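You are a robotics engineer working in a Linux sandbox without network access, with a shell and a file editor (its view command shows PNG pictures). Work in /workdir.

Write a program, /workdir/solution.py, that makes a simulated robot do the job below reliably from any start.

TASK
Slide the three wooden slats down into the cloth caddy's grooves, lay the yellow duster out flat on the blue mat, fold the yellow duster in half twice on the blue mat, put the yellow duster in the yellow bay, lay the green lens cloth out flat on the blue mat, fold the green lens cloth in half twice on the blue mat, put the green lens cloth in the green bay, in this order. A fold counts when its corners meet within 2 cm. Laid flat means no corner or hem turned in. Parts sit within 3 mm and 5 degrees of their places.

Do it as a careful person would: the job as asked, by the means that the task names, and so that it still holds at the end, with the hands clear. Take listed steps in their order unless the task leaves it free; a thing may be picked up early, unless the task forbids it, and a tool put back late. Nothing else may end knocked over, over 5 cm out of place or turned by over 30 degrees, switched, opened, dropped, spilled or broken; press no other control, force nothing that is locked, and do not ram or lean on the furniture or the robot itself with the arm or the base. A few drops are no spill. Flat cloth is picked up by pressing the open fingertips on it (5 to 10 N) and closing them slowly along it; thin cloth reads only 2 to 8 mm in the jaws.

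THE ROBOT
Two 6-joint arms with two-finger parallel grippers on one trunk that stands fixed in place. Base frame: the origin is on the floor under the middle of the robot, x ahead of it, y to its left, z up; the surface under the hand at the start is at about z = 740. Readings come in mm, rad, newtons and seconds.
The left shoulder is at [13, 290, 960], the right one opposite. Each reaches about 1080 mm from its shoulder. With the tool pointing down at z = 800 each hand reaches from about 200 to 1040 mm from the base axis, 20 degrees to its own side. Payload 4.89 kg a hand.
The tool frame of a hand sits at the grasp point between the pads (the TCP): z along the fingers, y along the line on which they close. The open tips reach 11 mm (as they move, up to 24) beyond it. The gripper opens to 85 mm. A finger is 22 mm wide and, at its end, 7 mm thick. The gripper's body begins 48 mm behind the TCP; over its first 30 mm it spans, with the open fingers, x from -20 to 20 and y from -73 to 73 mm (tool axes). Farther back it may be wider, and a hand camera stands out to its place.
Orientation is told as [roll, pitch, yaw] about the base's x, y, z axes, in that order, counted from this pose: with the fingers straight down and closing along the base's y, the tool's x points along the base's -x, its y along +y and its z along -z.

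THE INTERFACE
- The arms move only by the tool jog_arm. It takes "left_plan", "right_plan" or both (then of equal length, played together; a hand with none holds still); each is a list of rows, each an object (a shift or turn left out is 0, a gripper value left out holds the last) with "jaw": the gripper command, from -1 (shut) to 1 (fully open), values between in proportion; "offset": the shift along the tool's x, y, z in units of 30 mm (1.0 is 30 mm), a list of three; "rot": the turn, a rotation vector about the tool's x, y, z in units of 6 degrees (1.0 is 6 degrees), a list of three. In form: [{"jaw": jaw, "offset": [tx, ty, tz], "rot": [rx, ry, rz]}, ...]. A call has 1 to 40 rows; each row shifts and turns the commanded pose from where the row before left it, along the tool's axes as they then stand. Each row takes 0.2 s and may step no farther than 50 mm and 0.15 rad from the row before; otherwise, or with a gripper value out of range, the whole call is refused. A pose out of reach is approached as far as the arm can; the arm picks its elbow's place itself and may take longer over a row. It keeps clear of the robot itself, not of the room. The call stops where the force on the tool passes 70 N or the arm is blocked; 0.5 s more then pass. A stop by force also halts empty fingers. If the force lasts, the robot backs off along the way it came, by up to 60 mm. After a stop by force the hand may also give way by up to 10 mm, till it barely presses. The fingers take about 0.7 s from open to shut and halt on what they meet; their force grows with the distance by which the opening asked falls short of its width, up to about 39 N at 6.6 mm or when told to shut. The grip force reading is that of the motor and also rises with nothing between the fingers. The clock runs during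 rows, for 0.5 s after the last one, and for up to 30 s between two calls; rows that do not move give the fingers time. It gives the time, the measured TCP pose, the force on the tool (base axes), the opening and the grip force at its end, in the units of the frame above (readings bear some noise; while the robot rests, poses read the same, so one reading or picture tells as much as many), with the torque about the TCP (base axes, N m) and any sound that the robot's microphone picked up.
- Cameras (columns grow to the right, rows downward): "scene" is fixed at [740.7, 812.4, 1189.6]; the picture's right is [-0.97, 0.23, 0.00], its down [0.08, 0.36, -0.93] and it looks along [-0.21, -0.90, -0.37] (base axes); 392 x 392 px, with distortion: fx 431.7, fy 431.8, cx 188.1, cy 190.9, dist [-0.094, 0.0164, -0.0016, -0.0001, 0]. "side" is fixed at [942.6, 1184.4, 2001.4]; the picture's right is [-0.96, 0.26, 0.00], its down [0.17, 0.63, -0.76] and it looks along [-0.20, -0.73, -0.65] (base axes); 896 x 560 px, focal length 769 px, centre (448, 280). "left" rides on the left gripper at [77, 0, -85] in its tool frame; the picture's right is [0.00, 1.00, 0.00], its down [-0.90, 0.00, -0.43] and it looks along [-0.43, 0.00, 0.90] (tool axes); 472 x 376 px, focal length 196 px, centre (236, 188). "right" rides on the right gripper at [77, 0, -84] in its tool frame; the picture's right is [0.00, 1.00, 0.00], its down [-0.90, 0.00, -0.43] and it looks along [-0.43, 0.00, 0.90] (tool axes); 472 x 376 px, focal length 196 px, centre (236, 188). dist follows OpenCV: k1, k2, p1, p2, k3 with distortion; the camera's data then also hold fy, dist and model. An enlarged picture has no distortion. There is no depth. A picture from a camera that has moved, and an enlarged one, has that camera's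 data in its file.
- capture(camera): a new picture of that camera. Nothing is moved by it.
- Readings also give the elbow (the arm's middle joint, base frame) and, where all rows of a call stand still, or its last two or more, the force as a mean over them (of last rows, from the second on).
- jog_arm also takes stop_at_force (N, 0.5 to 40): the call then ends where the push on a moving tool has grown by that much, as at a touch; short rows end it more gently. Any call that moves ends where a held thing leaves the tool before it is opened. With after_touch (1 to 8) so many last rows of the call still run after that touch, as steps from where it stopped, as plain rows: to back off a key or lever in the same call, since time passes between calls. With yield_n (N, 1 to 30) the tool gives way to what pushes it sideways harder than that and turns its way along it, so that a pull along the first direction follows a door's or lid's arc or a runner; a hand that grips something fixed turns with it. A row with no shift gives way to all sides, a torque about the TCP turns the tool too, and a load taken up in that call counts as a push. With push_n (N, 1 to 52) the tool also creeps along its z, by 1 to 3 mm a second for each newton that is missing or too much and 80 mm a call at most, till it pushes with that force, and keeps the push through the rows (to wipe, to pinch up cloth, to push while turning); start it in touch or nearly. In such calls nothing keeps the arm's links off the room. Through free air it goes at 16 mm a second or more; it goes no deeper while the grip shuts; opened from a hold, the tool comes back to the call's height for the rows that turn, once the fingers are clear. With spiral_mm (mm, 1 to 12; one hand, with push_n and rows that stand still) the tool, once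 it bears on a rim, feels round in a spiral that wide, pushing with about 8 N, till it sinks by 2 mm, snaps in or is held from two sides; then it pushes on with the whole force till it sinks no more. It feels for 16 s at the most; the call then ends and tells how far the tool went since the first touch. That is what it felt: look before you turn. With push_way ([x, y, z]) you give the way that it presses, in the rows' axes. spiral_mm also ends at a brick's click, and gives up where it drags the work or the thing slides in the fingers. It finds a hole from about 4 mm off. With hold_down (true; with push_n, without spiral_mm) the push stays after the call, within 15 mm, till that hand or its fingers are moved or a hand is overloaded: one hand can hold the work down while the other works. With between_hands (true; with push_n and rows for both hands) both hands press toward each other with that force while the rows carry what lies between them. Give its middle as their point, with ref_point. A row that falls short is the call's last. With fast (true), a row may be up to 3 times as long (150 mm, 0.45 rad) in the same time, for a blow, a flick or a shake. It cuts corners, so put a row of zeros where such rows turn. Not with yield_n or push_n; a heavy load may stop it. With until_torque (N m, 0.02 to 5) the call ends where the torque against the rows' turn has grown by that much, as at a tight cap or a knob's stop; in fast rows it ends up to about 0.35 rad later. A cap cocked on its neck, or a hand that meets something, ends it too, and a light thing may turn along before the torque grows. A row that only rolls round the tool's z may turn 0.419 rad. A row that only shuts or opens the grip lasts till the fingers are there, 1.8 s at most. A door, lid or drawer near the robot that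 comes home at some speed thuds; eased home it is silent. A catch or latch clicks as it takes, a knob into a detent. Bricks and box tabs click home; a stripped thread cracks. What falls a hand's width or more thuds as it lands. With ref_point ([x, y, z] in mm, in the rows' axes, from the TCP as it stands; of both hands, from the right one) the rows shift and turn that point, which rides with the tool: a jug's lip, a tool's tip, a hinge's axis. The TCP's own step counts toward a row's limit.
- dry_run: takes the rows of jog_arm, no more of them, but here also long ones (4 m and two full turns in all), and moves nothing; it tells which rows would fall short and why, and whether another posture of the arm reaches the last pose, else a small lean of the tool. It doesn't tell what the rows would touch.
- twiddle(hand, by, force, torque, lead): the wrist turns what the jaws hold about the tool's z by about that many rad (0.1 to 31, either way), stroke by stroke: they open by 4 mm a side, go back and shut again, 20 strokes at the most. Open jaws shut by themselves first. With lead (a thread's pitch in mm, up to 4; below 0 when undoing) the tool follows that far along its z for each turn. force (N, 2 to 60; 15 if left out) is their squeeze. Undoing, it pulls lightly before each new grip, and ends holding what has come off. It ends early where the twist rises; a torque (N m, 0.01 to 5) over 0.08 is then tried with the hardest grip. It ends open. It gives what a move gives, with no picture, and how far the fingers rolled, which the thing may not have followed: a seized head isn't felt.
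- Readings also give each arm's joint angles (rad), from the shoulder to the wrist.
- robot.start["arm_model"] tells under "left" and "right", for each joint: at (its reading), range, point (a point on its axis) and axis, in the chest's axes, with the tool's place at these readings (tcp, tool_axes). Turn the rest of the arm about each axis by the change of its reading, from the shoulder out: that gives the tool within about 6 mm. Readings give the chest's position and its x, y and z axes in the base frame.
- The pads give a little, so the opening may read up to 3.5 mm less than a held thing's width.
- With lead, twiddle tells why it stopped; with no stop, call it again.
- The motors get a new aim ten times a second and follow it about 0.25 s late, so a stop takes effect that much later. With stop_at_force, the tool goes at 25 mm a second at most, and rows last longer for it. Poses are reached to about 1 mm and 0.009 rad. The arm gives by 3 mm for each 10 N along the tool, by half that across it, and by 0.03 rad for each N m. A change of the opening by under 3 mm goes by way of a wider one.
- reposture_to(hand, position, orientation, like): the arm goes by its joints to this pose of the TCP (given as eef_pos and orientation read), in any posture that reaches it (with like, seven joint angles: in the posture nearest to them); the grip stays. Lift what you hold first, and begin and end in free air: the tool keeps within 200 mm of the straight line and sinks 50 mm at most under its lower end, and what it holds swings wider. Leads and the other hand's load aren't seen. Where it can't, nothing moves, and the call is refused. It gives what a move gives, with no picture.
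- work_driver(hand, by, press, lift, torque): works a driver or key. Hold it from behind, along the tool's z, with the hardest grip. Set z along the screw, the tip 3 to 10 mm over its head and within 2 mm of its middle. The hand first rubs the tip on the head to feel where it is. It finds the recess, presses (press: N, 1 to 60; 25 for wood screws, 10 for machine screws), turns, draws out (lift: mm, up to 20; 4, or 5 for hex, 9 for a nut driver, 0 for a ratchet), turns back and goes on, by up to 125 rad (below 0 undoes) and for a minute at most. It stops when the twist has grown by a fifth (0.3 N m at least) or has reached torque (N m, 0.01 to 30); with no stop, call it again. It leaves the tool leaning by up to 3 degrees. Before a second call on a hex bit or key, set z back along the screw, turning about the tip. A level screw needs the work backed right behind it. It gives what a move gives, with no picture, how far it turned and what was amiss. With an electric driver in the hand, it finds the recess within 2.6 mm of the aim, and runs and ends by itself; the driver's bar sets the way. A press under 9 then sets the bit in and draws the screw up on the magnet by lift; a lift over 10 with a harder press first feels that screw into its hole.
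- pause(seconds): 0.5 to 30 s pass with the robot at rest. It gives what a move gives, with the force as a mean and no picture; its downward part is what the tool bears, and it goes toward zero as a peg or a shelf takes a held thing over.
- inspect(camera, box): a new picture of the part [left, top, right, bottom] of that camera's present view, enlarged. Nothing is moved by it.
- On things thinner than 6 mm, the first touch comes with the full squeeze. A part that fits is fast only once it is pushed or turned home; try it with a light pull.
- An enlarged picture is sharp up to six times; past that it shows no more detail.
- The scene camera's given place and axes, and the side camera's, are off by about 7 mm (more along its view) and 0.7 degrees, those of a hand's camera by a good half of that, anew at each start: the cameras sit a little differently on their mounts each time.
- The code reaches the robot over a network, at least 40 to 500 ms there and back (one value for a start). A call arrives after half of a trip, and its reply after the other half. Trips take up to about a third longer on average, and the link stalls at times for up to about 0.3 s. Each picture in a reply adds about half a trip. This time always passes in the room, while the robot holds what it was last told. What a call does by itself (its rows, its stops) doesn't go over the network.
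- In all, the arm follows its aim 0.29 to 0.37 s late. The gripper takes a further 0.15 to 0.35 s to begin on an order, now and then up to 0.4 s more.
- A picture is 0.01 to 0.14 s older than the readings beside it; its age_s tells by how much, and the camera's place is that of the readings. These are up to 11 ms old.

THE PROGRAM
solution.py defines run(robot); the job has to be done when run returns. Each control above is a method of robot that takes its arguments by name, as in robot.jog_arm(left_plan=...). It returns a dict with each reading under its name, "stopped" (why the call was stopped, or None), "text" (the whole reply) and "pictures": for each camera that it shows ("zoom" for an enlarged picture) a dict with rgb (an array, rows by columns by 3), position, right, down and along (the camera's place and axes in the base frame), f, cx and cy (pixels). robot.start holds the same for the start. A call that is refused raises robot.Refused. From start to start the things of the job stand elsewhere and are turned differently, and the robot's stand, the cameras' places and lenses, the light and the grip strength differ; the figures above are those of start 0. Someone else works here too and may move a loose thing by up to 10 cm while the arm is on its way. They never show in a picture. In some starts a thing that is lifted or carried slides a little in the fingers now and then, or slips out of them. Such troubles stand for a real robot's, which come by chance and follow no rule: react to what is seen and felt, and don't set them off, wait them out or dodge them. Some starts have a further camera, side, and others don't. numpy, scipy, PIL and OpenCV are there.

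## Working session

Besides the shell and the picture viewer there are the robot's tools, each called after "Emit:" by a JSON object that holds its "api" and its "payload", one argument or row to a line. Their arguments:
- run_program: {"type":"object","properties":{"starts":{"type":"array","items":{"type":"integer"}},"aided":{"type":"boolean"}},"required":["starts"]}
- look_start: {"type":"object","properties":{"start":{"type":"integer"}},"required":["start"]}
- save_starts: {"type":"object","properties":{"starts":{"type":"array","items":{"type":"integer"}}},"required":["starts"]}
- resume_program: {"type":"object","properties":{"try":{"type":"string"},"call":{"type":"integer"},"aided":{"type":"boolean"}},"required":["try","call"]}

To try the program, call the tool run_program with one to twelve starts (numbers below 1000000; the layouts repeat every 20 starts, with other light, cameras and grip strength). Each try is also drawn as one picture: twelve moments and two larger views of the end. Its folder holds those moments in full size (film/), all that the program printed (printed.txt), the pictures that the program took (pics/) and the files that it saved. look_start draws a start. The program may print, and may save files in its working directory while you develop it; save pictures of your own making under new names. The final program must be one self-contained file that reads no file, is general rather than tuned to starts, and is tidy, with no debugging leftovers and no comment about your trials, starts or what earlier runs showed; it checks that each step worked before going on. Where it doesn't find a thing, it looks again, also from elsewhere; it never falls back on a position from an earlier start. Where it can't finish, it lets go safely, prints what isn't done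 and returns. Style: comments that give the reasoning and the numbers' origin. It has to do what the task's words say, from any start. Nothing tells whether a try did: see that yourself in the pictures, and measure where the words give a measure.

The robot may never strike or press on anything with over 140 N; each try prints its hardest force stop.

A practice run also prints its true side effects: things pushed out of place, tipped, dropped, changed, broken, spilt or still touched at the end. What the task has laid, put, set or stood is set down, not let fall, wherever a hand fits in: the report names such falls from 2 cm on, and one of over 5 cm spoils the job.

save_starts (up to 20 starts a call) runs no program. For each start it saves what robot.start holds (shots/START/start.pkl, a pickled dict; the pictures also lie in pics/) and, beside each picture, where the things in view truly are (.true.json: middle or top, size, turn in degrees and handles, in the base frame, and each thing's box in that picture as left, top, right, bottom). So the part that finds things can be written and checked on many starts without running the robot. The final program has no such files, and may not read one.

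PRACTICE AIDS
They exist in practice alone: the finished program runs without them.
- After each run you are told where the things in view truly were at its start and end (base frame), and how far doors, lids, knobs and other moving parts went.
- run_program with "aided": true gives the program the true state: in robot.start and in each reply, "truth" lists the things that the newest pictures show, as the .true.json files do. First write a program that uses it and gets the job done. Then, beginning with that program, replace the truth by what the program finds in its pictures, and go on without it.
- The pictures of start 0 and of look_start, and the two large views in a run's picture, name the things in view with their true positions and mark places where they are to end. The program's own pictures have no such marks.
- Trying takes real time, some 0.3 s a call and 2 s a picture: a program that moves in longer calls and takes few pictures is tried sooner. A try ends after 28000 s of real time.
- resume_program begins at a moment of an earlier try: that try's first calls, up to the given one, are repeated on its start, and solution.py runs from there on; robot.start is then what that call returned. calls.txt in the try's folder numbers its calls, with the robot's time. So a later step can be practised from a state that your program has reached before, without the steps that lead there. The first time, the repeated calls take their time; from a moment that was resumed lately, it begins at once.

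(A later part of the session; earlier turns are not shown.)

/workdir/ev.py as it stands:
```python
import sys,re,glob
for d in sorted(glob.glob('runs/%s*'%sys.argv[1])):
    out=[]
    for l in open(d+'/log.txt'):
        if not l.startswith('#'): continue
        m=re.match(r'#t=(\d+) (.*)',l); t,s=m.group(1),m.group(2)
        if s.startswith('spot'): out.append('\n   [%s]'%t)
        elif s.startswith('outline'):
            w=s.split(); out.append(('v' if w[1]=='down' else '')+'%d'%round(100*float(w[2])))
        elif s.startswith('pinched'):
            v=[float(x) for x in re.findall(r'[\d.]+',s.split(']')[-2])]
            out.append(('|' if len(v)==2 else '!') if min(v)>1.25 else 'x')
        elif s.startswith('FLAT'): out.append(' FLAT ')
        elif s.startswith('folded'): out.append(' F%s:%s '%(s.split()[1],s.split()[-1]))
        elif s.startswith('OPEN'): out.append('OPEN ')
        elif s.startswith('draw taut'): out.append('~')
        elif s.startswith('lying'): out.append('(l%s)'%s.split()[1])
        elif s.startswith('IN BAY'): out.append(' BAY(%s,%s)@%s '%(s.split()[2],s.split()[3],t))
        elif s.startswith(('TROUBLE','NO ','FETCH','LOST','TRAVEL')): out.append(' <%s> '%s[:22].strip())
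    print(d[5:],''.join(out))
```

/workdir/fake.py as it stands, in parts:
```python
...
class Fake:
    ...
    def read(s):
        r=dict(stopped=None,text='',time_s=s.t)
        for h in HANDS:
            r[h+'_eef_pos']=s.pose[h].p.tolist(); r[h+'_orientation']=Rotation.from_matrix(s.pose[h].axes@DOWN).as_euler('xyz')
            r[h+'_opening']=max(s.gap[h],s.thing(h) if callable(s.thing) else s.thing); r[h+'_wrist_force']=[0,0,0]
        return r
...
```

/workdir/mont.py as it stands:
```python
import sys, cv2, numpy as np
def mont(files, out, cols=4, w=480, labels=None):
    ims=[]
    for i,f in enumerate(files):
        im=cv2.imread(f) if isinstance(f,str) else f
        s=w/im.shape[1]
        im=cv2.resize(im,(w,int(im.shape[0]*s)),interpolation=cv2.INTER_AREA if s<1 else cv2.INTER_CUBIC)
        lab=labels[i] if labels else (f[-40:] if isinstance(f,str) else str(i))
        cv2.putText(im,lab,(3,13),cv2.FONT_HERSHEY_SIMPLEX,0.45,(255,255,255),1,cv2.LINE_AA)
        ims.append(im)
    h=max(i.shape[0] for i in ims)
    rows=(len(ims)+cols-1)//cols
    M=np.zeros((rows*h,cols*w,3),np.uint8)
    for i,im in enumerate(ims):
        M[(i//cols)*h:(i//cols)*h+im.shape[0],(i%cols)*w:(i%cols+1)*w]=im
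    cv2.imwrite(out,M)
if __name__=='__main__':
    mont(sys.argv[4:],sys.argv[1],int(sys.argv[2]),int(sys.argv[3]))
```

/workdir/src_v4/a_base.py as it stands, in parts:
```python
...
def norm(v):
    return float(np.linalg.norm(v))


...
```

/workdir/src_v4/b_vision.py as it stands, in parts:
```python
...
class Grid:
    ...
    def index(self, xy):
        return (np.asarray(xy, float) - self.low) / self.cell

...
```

```bash
cd /workdir; python3 - <<'EOF'
s=open('ev.py').read()
s=s.replace("        elif s.startswith('lying'): out.append('(l%s)'%s.split()[1])","        elif s.startswith('lying'): out.append('(%s)'%s.split()[-1])\n        elif s.startswith('tip out'): out.append('^%s'%s.split()[3])\n        elif s.startswith('rehang'): out.append('R')")
s=s.replace("out.append(' F%s:%s '%(s.split()[1],s.split()[-1]))","out.append(' F%s:%s '%(s.split()[1],s.split()[-1]))")
open('ev.py','w').write(s)
EOF
python3 ev.py 031; python3 - <<'EOF'
import glob,re,collections
R=collections.defaultdict(list)
for d in sorted(glob.glob('runs/031*')):
    L=[l for l in open(d+'/log.txt') if l.startswith('#')]
    for i,l in enumerate(L):
        if 'TRIAL' in l:
            v=l[l.index('('):l.index(')')].rsplit(',',1)[0]; good=l.split()[-1][0]
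            seg=L[i+1:i+7]; p=[x for x in seg if 'pinched' in x]; y=[x for x in seg if 'lying' in x]
            if p: R[v].append('%s:%s>%s'%(good,re.findall(r'[\d.]+',p[0].split('] ')[1])[0], y[0].split()[-1] if y else '-'))
for k,v in R.items(): print(k,' '.join(v))
EOF
```

```text
031_start160 
   [145]35|71|99 FLAT | F1:3 |(4.3) F1:15 R| F1:13 |(3.9) F1:2 R| F1:22 R| F1:19 |(3.7) F1:67 Rx F1:143 Rx F1:68 OPEN |94|v82|97|v82|99 FLAT | F1:5 |(1.7) F1:33 Rx F1:27 Rx F1:48 OPEN |
031_start161 
   [176]33|86|96|v82|97^1399~100|v78|99 FLAT | F1:3  <NO FOLD PLAN>  F1:4 |(5.1) F1:10 R| F1:17 R| F1:31 OPEN |42|84|99^8100 FLAT | F1:18 |(4.9)
031_start162 
   [164]36|65|74|85|v73^13v75|93|v83|90|v77^12v80|100 FLAT | F1:2 |(10.3) F1:2 R| F1:14 R| F1:16 |(2.6) F1:17 R| F1:26 R| F1:4 |(2.0) F2:11 
031_start163 
   [146]35|76|98 FLAT | F1:10 |(2.9) F1:2 R| F1:9 R| F1:17 |(3.4) F1:38 Rx F1:8 Rx F1:3 |(2.8) F1:8 R| F1:26 R| F1:23 |(3.6) F1:2 Rx F1:45 R| F1:35 |(3.0) F1:44 R| F1:49 R| F1:48 OPEN x54|48|44|
031_start164 
   [138]33x33|87|v71^9v72|100^9100~100 FLAT | F1:6 |(4.2) F1:7 R| F1:15 R| F1:11 |(3.0) F1:23 Rx F1:26 Rx F1:31 OPEN |90|v64|98^13100|v74^26v80x80|98^2998|v82^21v84|99^11
031_start165 
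   [140]35x35|80|98|v77x77| <LOST> 47|93|v83^9v83|100 FLAT | F1:5 |(4.2) F1:5 R| F1:9 |(4.9) F1:1 Rx F1:23 Rx F1:11 OPEN |91|v72x74|98 FLAT | F1:10 R| F1:11 |(3.8) F2:30 
031_start166 
   [250]35|83|99 FLAT | F1:1 |(3.8) F1:12 R| F1:13 |(1.8) F1:13 R| F1:11 |(6.4) F1:24 Rx F1:35 Rx F1:41 OPEN |96^1198~98~98 FLAT | F1:17 R| F1:30 R| F1:35 OPEN |98~99 FLAT | F1:19 R| F1:24 R
031_start167 
   [137]35|83|98|v78|100 FLAT | F1:6 |(9.0) F1:8 R| F1:8 |(2.7) F1:4 |(4.6) F1:6 R| F1:1 |(3.7) F1:6 Rx F1:3 Rx F1:7 |(3.8) F1:6 R| F1:12 R| F1:4 |(1.3) F1:14 R| F1:55 R| F1:69 |(1.9) F1:78 R| F1:40 R| F1:97 OPEN |
031_start168 
   [155]35|86|v82^9v82|99 FLAT | F1:3 |(10.3) F1:8 R| F1:15 R| F1:11 |(3.1) F1:5 |(3.9) F1:3 R| F1:17 R| F1:28 |(2.0) F1:26 Rx F1:67 Rx F1:76 OPEN |50|63|88|v72^14v74|96^1298
031_start169 
   [186]35|84|98^1298^16100 FLAT | F1:1 |(3.3) F1:4 |(5.7) F1:8 R| F1:11 R| F1:23 |(2.5) F1:32 R| F1:26 R| F1:30 |(3.1) F1:43 Rx F1:37 Rx F1:39 OPEN |46|94^1994|v82|100^9100 FLAT |
031_start170 
   [140]35|92|v85|100 FLAT | F1:7 |(4.9) F1:1 |(4.2) F1:6 R| F1:19 R| F1:13 |(3.4) F1:18 R| F1:12 Rx F1:9 |(4.1) F1:20 R| F1:25 R| F1:30 OPEN x54|58|63|93~94~93^994|v79|
031_start171 
   [160]39|86|100 FLAT | F1:5 |(2.5) F1:15 Rx F1:10 Rx F1:7 OPEN |52|100 FLAT | F1:3 |(3.5) F1:17 R| F1:71 R| F1:78 OPEN x57|96|v86|99 FLAT | F1:10 |(8.6) F1:1 R| F1:27 R| F1:25 
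(14, 0.3, 38, 5 T:4.3>4.3 F:3.6>3.6 T:4.8>4.9 T:3.8>3.8 F:1.3>1.3 F:3.6>3.1 T:3.4>3.4 T:4.0>3.5
(9, 0.3, 46, 10 T:4.3>3.9 T:6.1>- F:3.0>3.0 T:1.8>1.8 T:9.0>9.0 F:1.9>1.9 F:4.1>4.1 T:9.4>8.6
(14, 0.3, 56, 10 F:3.7>3.7 T:6.1>5.1 T:10.3>10.3 T:7.9>6.4 T:3.7>2.7 T:10.3>10.3
(14, 0.3, 38, 20 T:2.0>1.7 F:3.3>2.6 T:3.7>2.9 T:5.1>4.6 F:4.1>3.1 T:4.8>3.3
(20, 0.3, 56, 20 T:5.1>4.9 F:3.4>3.4 T:4.2>4.2 T:3.8>3.8 T:3.7>3.7 T:4.5>3.9 T:5.7>5.7 T:4.2>4.9
(24, 'doze', 38, 10 F:2.0>2.0
(7, None, 46, 10 F:2.8>2.8 T:4.3>3.0 T:4.2>4.2 F:3.8>3.8 F:3.9>2.0 F:2.5>2.5 T:4.8>4.2 T:3.9>2.5
```

```bash
cd /workdir; python3 - <<'EOF'
import glob,re,collections,cv2,numpy as np
R=collections.defaultdict(list)
for d in sorted(glob.glob('runs/031*')):
    L=[l for l in open(d+'/log.txt') if l.startswith('#')]
    fs=sorted(glob.glob(d+'/o*_v.png')); n=0
    for i,l in enumerate(L):
        if 'TRIAL' in l: v=l[l.index('('):l.index(')')].rsplit(',',1)[0]; good=l.split()[-1][0]
        if 'lying' in l:
            f=fs[n]; n+=1
            if good=='T':
                im=cv2.imread(f)[150:300,130:342].copy()
                cv2.putText(im,v[1:].replace(' ','')+' '+l.split()[-1],(3,144),cv2.FONT_HERSHEY_SIMPLEX,0.55,(255,255,255),2); R[v].append(im)
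rows=[np.hstack((t+[np.zeros_like(t[0])]*7)[:7]) for t in R.values()]
cv2.imwrite('v/m.png',np.vstack(rows))
EOF
```

```text
(no output)
```

View /workdir/v/m.png

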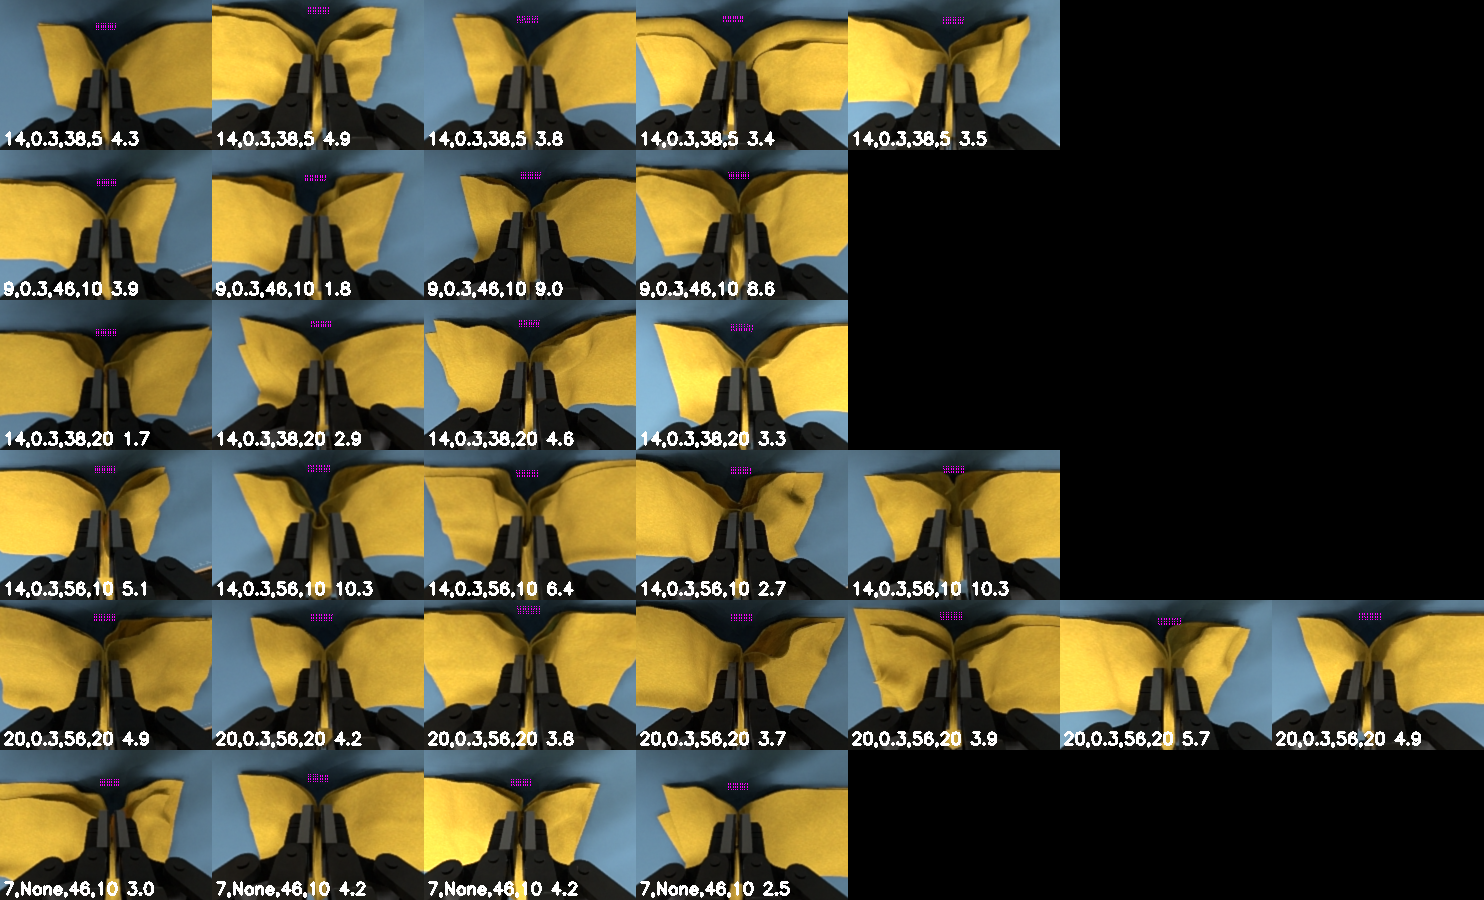

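```bash
cd /workdir; python3 - <<'EOF'
import glob,re,collections,cv2,numpy as np
t=[]
def crop(d,pic,k_xy=None):
    return cv2.imread(d+'/o%02d.png'%pic)
for d in sorted(glob.glob('runs/031*')):
    L=[l for l in open(d+'/log.txt') if l.startswith('#')]
    for i,l in enumerate(L):
        if 'tip out' in l:
            pre=[x for x in L[:i] if 'outline' in x][-1]; post=[x for x in L[i:] if 'outline' in x]
            if not post: continue
            p0=int([x for x in L[:i] if ' pic ' in x][-1].split()[2]); p1=int([x for x in L[i:] if ' pic ' in x][0].split()[2])
            g=lambda x:[round(float(v)) for v in re.findall(r'\[([^\]]*)\]',x)[1].split()]
            w=l.split(); print(d[-3:],pre.split()[2],'crease',w[4],'rough',w[5],'skim',w[-1],g(pre),'->',g(post[0]),pre.split()[3],post[0].split()[3])
            a=crop(d,p0); m=((a[...,0]>200)&(a[...,1]<60)&(a[...,2]>200)); 
            if not m.any(): continue
            c=np.argwhere(m).mean(0)[::-1]; u=(np.array([200,200])-c); u/=np.linalg.norm(u); c=c-u*22
            M=np.array([[u[1],-u[0],0],[u[0],u[1],0]])*1.4; M[:,2]=np.array([75,60])-M[:,:2]@c
            ims=[cv2.warpAffine(x,M,(150,120),flags=cv2.INTER_CUBIC) for x in (a,crop(d,p1))]
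            im=np.hstack(ims); cv2.putText(im,'%s %s %s s%s'%(d[-3:],pre.split()[2],w[4],w[-1]),(3,114),cv2.FONT_HERSHEY_SIMPLEX,0.5,(255,255,255),1); t.append(im)
for s in('162','165'):
    f=sorted(glob.glob('runs/031_start%s/o[0-9][0-9].png'%s))[-1]; t.append(cv2.resize(cv2.imread(f)[110:290,0:400],(300,120))) 
while len(t)%5: t.append(np.zeros_like(t[0]))
cv2.imwrite('v/m.png',np.vstack([np.hstack(t[i:i+5]) for i in range(0,len(t),5)]))
EOF
```

```text
161 up crease 13 rough 2.0 skim 3.5 [3, 13, 5, 4] -> [1, 5, 4, 6] 0.971 0.988
161 up crease 8 rough 2.3 skim 3.5 [3, 2, 3, 8] -> [4, 2, 2, 3] 0.994 0.997
162 down crease 13 rough 1.2 skim 1.8 [5, 13, 3, 1] -> [2, 17, 1, 1] 0.726 0.752
162 down crease 12 rough 1.8 skim 1.8 [3, 12, 1, 2] -> [2, 6, 2, 2] 0.771 0.797
164 down crease 9 rough 2.7 skim 1.8 [13, 41, 9, 3] -> [12, 38, 4, 2] 0.707 0.717
164 up crease 9 rough 1.6 skim 1.8 [9, 2, 8, 2] -> [5, 3, 7, 2] 0.997 0.997
164 up crease 13 rough 1.6 skim 1.8 [5, 5, 2, 13] -> [2, 5, 1, 14] 0.978 0.997
164 down crease 26 rough 1.0 skim 1.8 [3, 7, 1, 26] -> [1, 8, 7, 31] 0.74 0.803
164 up crease 29 rough 1.0 skim 1.8 [29, 4, 2, 6] -> [5, 2, 5, 29] 0.983 0.982
164 down crease 21 rough 11.6 skim 1.8 [16, 4, 4, 21] -> [11, 4, 2, 22] 0.819 0.843
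165 down crease 9 rough 1.7 skim 3.5 [3, 3, 3, 9] -> [4, 3, 2, 5] 0.832 0.833
166 up crease 11 rough 0.6 skim 1.8 [3, 2, 11, 4] -> [4, 3, 6, 4] 0.965 0.976
168 down crease 9 rough 0.8 skim 1.8 [1, 9, 4, 1] -> [0, 9, 4, 1] 0.824 0.825
168 down crease 14 rough 5.9 skim 1.8 [14, 2, 1, 2] -> [2, 0, 1, 6] 0.724 0.736
168 up crease 12 rough 1.1 skim 1.8 [4, 12, 5, 5] -> [3, 11, 4, 3] 0.957 0.984
169 up crease 12 rough 1.4 skim 3.5 [4, 12, 17, 3] -> [5, 6, 16, 2] 0.975 0.976
169 up crease 16 rough 4.8 skim 3.5 [5, 6, 16, 2] -> [5, 8, 1, 2] 0.976 0.997
169 up crease 19 rough 1.8 skim 3.5 [5, 6, 19, 10] -> [4, 7, 17, 10] 0.937 0.945
169 up crease 9 rough 1.2 skim 3.5 [6, 2, 2, 9] -> [6, 2, 2, 6] 0.998 1.003
170 up crease 9 rough 1.9 skim 1.8 [3, 9, 1, 4] -> [3, 7, 1, 4] 0.929 0.94
```

View /workdir/v/m.png

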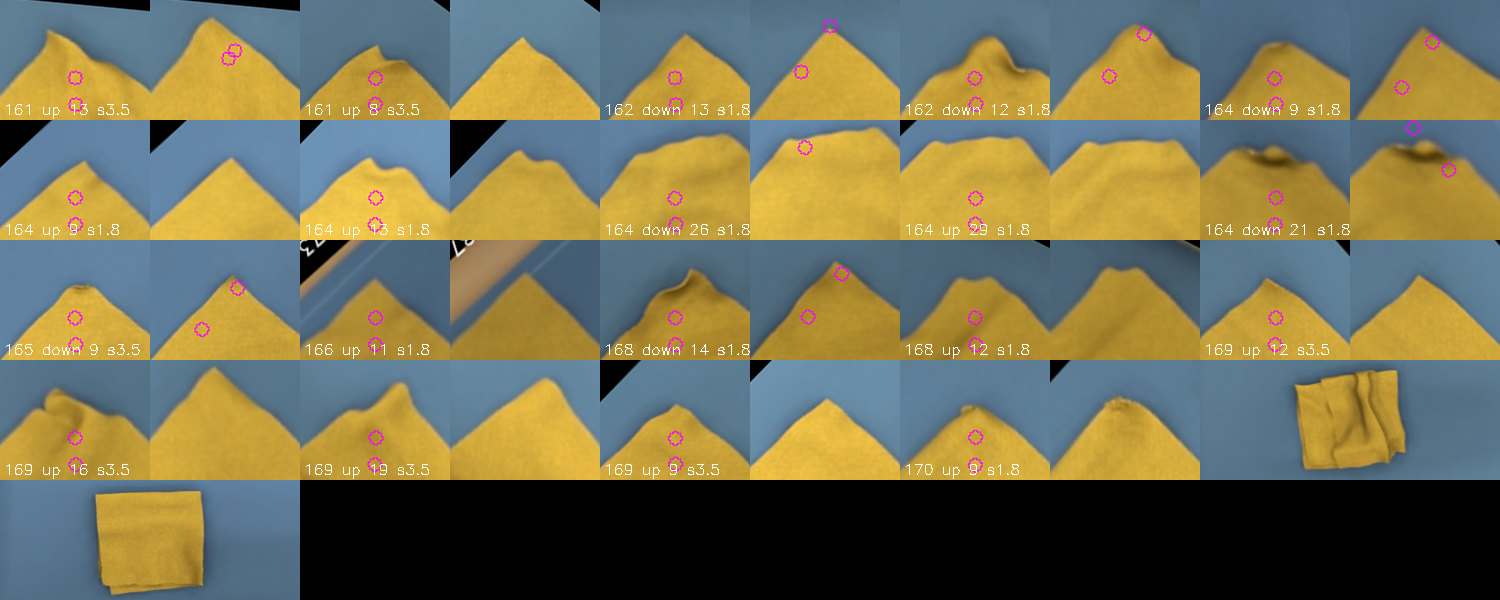

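```bash
cd /workdir; cat > t16.py <<'EOF'
import glob,re,cv2,numpy as np,json
from scipy import ndimage
def measure(f):
    im=cv2.imread(f); rgb=im[...,::-1].astype(np.float32)
    hsv=cv2.cvtColor(im,cv2.COLOR_BGR2HSV); m=((hsv[...,0]<88)&(hsv[...,0]>12)&(hsv[...,1]>60)); m[380:]=0
    lab,n=ndimage.label(m); m=ndimage.binary_fill_holes(lab==lab[200,200]); depth=ndimage.distance_transform_edt(m)
    mark=ndimage.binary_dilation((im[...,0]>200)&(im[...,1]<60)&(im[...,2]>200),iterations=2)
    w=((depth>3.5)&~mark).astype(np.float32)
    l=np.log(rgb[...,:2].sum(-1)/1.15+5)*w; l=cv2.GaussianBlur(l,(0,0),1.6)/(cv2.GaussianBlur(w,(0,0),1.6)+1e-4)
    s=100*np.hypot(*np.gradient(l)); ins=depth>14
    return [round(float((s[ins]>t).sum())) for t in (2,3,5)]
for folds in '21':
  out=[]
  for d in sorted(glob.glob('runs/029*')+glob.glob('runs/03[01]*')):
    L=[l for l in open(d+'/log.txt') if l.startswith('#')]
    for i,l in enumerate(L):
        if 'folded '+folds in l and int(l.split()[-1])<18 and ' pic ' in L[i-1] and (folds=='2' or 'FLAT' in ' '.join(L[i-5:i])):
            p=int(L[i-1].split()[2]); out.append('%s/%d:%s'%(d[-3:],p,measure(d+'/o%02d.png'%p)))
  print(folds,' '.join(out).replace(', ',','))
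EOF
python3 t16.py; python3 - <<'EOF'
import glob,cv2,numpy as np,json,re
t=[]
for d in sorted(glob.glob('/workdir/runs/030*')):
    calls=open(d+'/calls.txt').read().split('\n')
    for i,c in enumerate(calls):
        if 'inspect' in c and 'scene' in c:
            n=int(re.match(r'\s*(\d+)',calls[i+1]).group(1)); f=glob.glob(d+'/pics/%03d_right.png'%n)
            if f: im=cv2.resize(cv2.imread(f[0])[60:376,76:396],(260,256)); cv2.putText(im,d[-3:],(3,20),0,0.7,(255,255,255),2); t.append(im)
print(len(t), calls[5][:100])
while len(t)%6: t.append(np.zeros_like(t[0]))
if t: cv2.imwrite('/workdir/v/m.png',np.vstack([np.hstack(t[i:i+6]) for i in range(0,len(t),6)]))
EOF
```

```text
2 120/12:[0,0,0] 125/9:[0,0,0] 131/6:[0,0,0] 138/13:[0,0,0] 140/8:[0,0,0] 141/19:[0,0,0] 141/39:[0,0,0] 142/6:[0,0,0] 142/26:[21,0,0] 142/40:[0,0,0] 143/10:[0,0,0] 145/8:[0,0,0] 146/29:[0,0,0] 147/6:[0,0,0] 147/36:[0,0,0] 148/38:[0,0,0] 162/25:[3497,2132,795]
1 120/10:[0,0,0] 123/6:[83,6,0] 123/13:[0,0,0] 125/7:[0,0,0] 127/8:[96,0,0] 131/4:[0,0,0] 131/17:[1161,346,16] 138/11:[1,0,0] 140/6:[1,0,0] 141/17:[2,0,0] 141/31:[81,22,0] 141/37:[7,0,0] 142/4:[80,0,0] 142/16:[0,0,0] 142/24:[1158,365,13] 142/38:[67,0,0] 143/8:[0,0,0] 143/36:[0,0,0] 145/6:[0,0,0] 145/15:[1,0,0] 145/21:[326,50,0] 145/29:[29,0,0] 145/37:[1330,664,228] 146/6:[0,0,0] 146/27:[0,0,0] 147/4:[0,0,0] 147/16:[0,0,0] 147/34:[0,0,0] 148/5:[0,0,0] 148/36:[12,0,0] 149/4:[0,0,0] 149/22:[7,0,0] 152/11:[0,0,0] 152/21:[0,0,0] 152/30:[1247,430,15] 160/4:[1,0,0] 160/21:[0,0,0] 161/11:[0,0,0] 162/15:[0,0,0] 163/4:[224,67,0] 164/11:[48,0,0] 165/13:[0,0,0] 165/25:[1252,190,0] 166/6:[0,0,0] 166/22:[82,2,0] 167/6:[0,0,0] 168/6:[0,0,0] 169/8:[0,0,0] 170/5:[0,0,0] 171/4:[2,0,0] 171/11:[0,0,0] 171/20:[33,0,0]
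0 6 6.7 s capture
```

```bash
cd /workdir; python3 mont.py v/m.png 4 360 runs/029_start131/o17.png runs/030_start142/o24.png runs/030_start145/o37.png runs/030_start152/o30.png runs/031_start165/o25.png runs/030_start145/o21.png runs/031_start163/o04.png runs/030_start142/o26.png; grep -n -B2 -A2 inspect runs/030_start147/calls.txt | sed -n '1,400p' | grep -A3 -B3 -i scene | head; ls runs/030_start147/pics | grep -v json | sed -n '40,70p' | tr '\n' ' '
```

```text
128_left.png 129_right.png 146_zoom.png 148_right.png 149_left.png 161_zoom.png 163_right.png 164_left.png 171_right.png 178_zoom.png 180_right.png 183_right.png 188_zoom.png 190_zoom.png 191_right.png 197_zoom.png 210_zoom.png 212_right.png 213_left.png 229_zoom.png 231_right.png 232_left.png 247_zoom.png 250_left.png 251_right.png 262_zoom.png 264_left.png 265_right.png 280_zoom.png 282_left.png 283_right.png 
```

View /workdir/v/m.png

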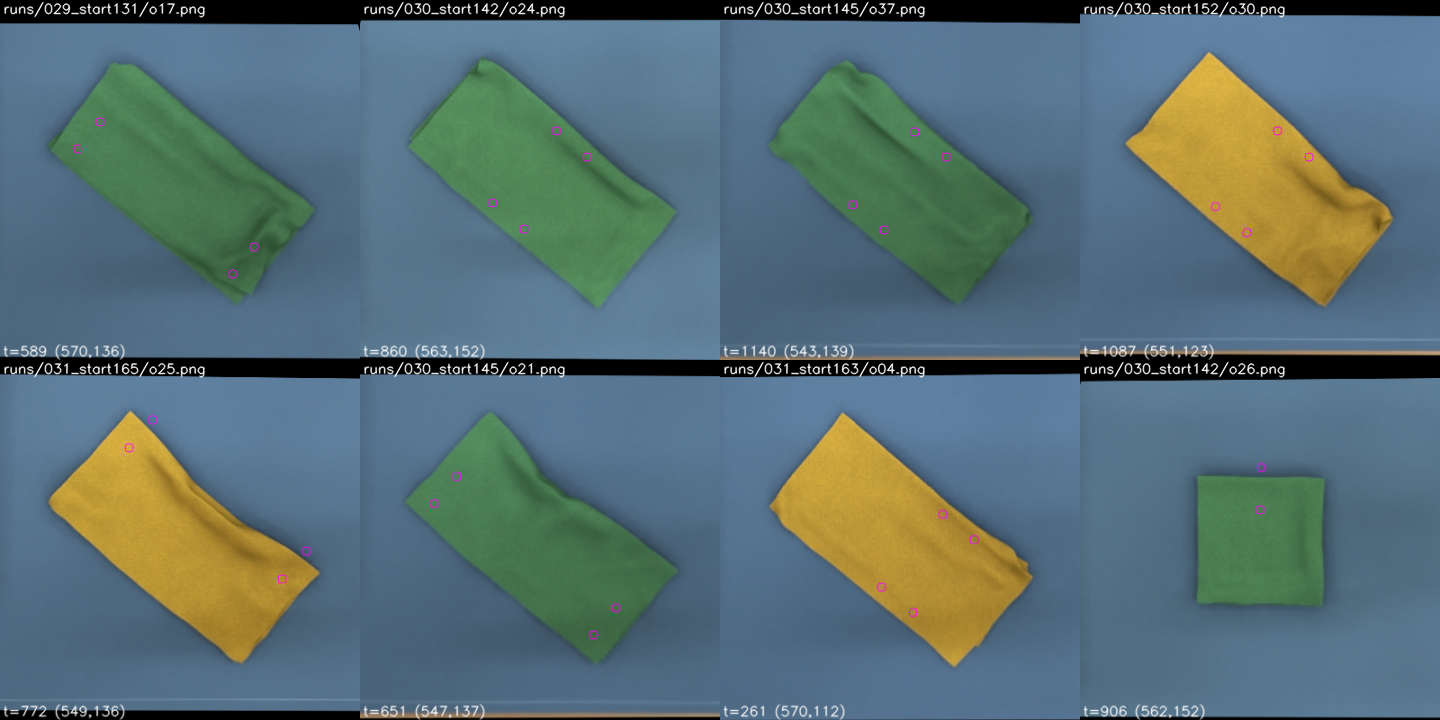

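```bash
cd /workdir; python3 - <<'EOF'
import glob,cv2,numpy as np,json,re,os
t=[]
for d in sorted(glob.glob('/workdir/runs/030*')):
    for f in sorted(glob.glob(d+'/pics/*_right.png')):
        n=int(os.path.basename(f)[:3])
        if os.path.exists(d+'/pics/%03d_zoom.png'%(n-1)) and os.path.exists(d+'/pics/%03d_zoom.png'%(n-3)):
            im=cv2.resize(cv2.imread(f)[90:376,96:376],(260,266)); cv2.putText(im,d[-3:],(3,20),0,0.7,(255,255,255),2); t.append(im)
print(len(t))
while len(t)%6: t.append(np.zeros_like(t[0]))
if t: cv2.imwrite('/workdir/v/m.png',np.vstack([np.hstack(t[i:i+6]) for i in range(0,len(t),6)]))
EOF
```

```text
11
```

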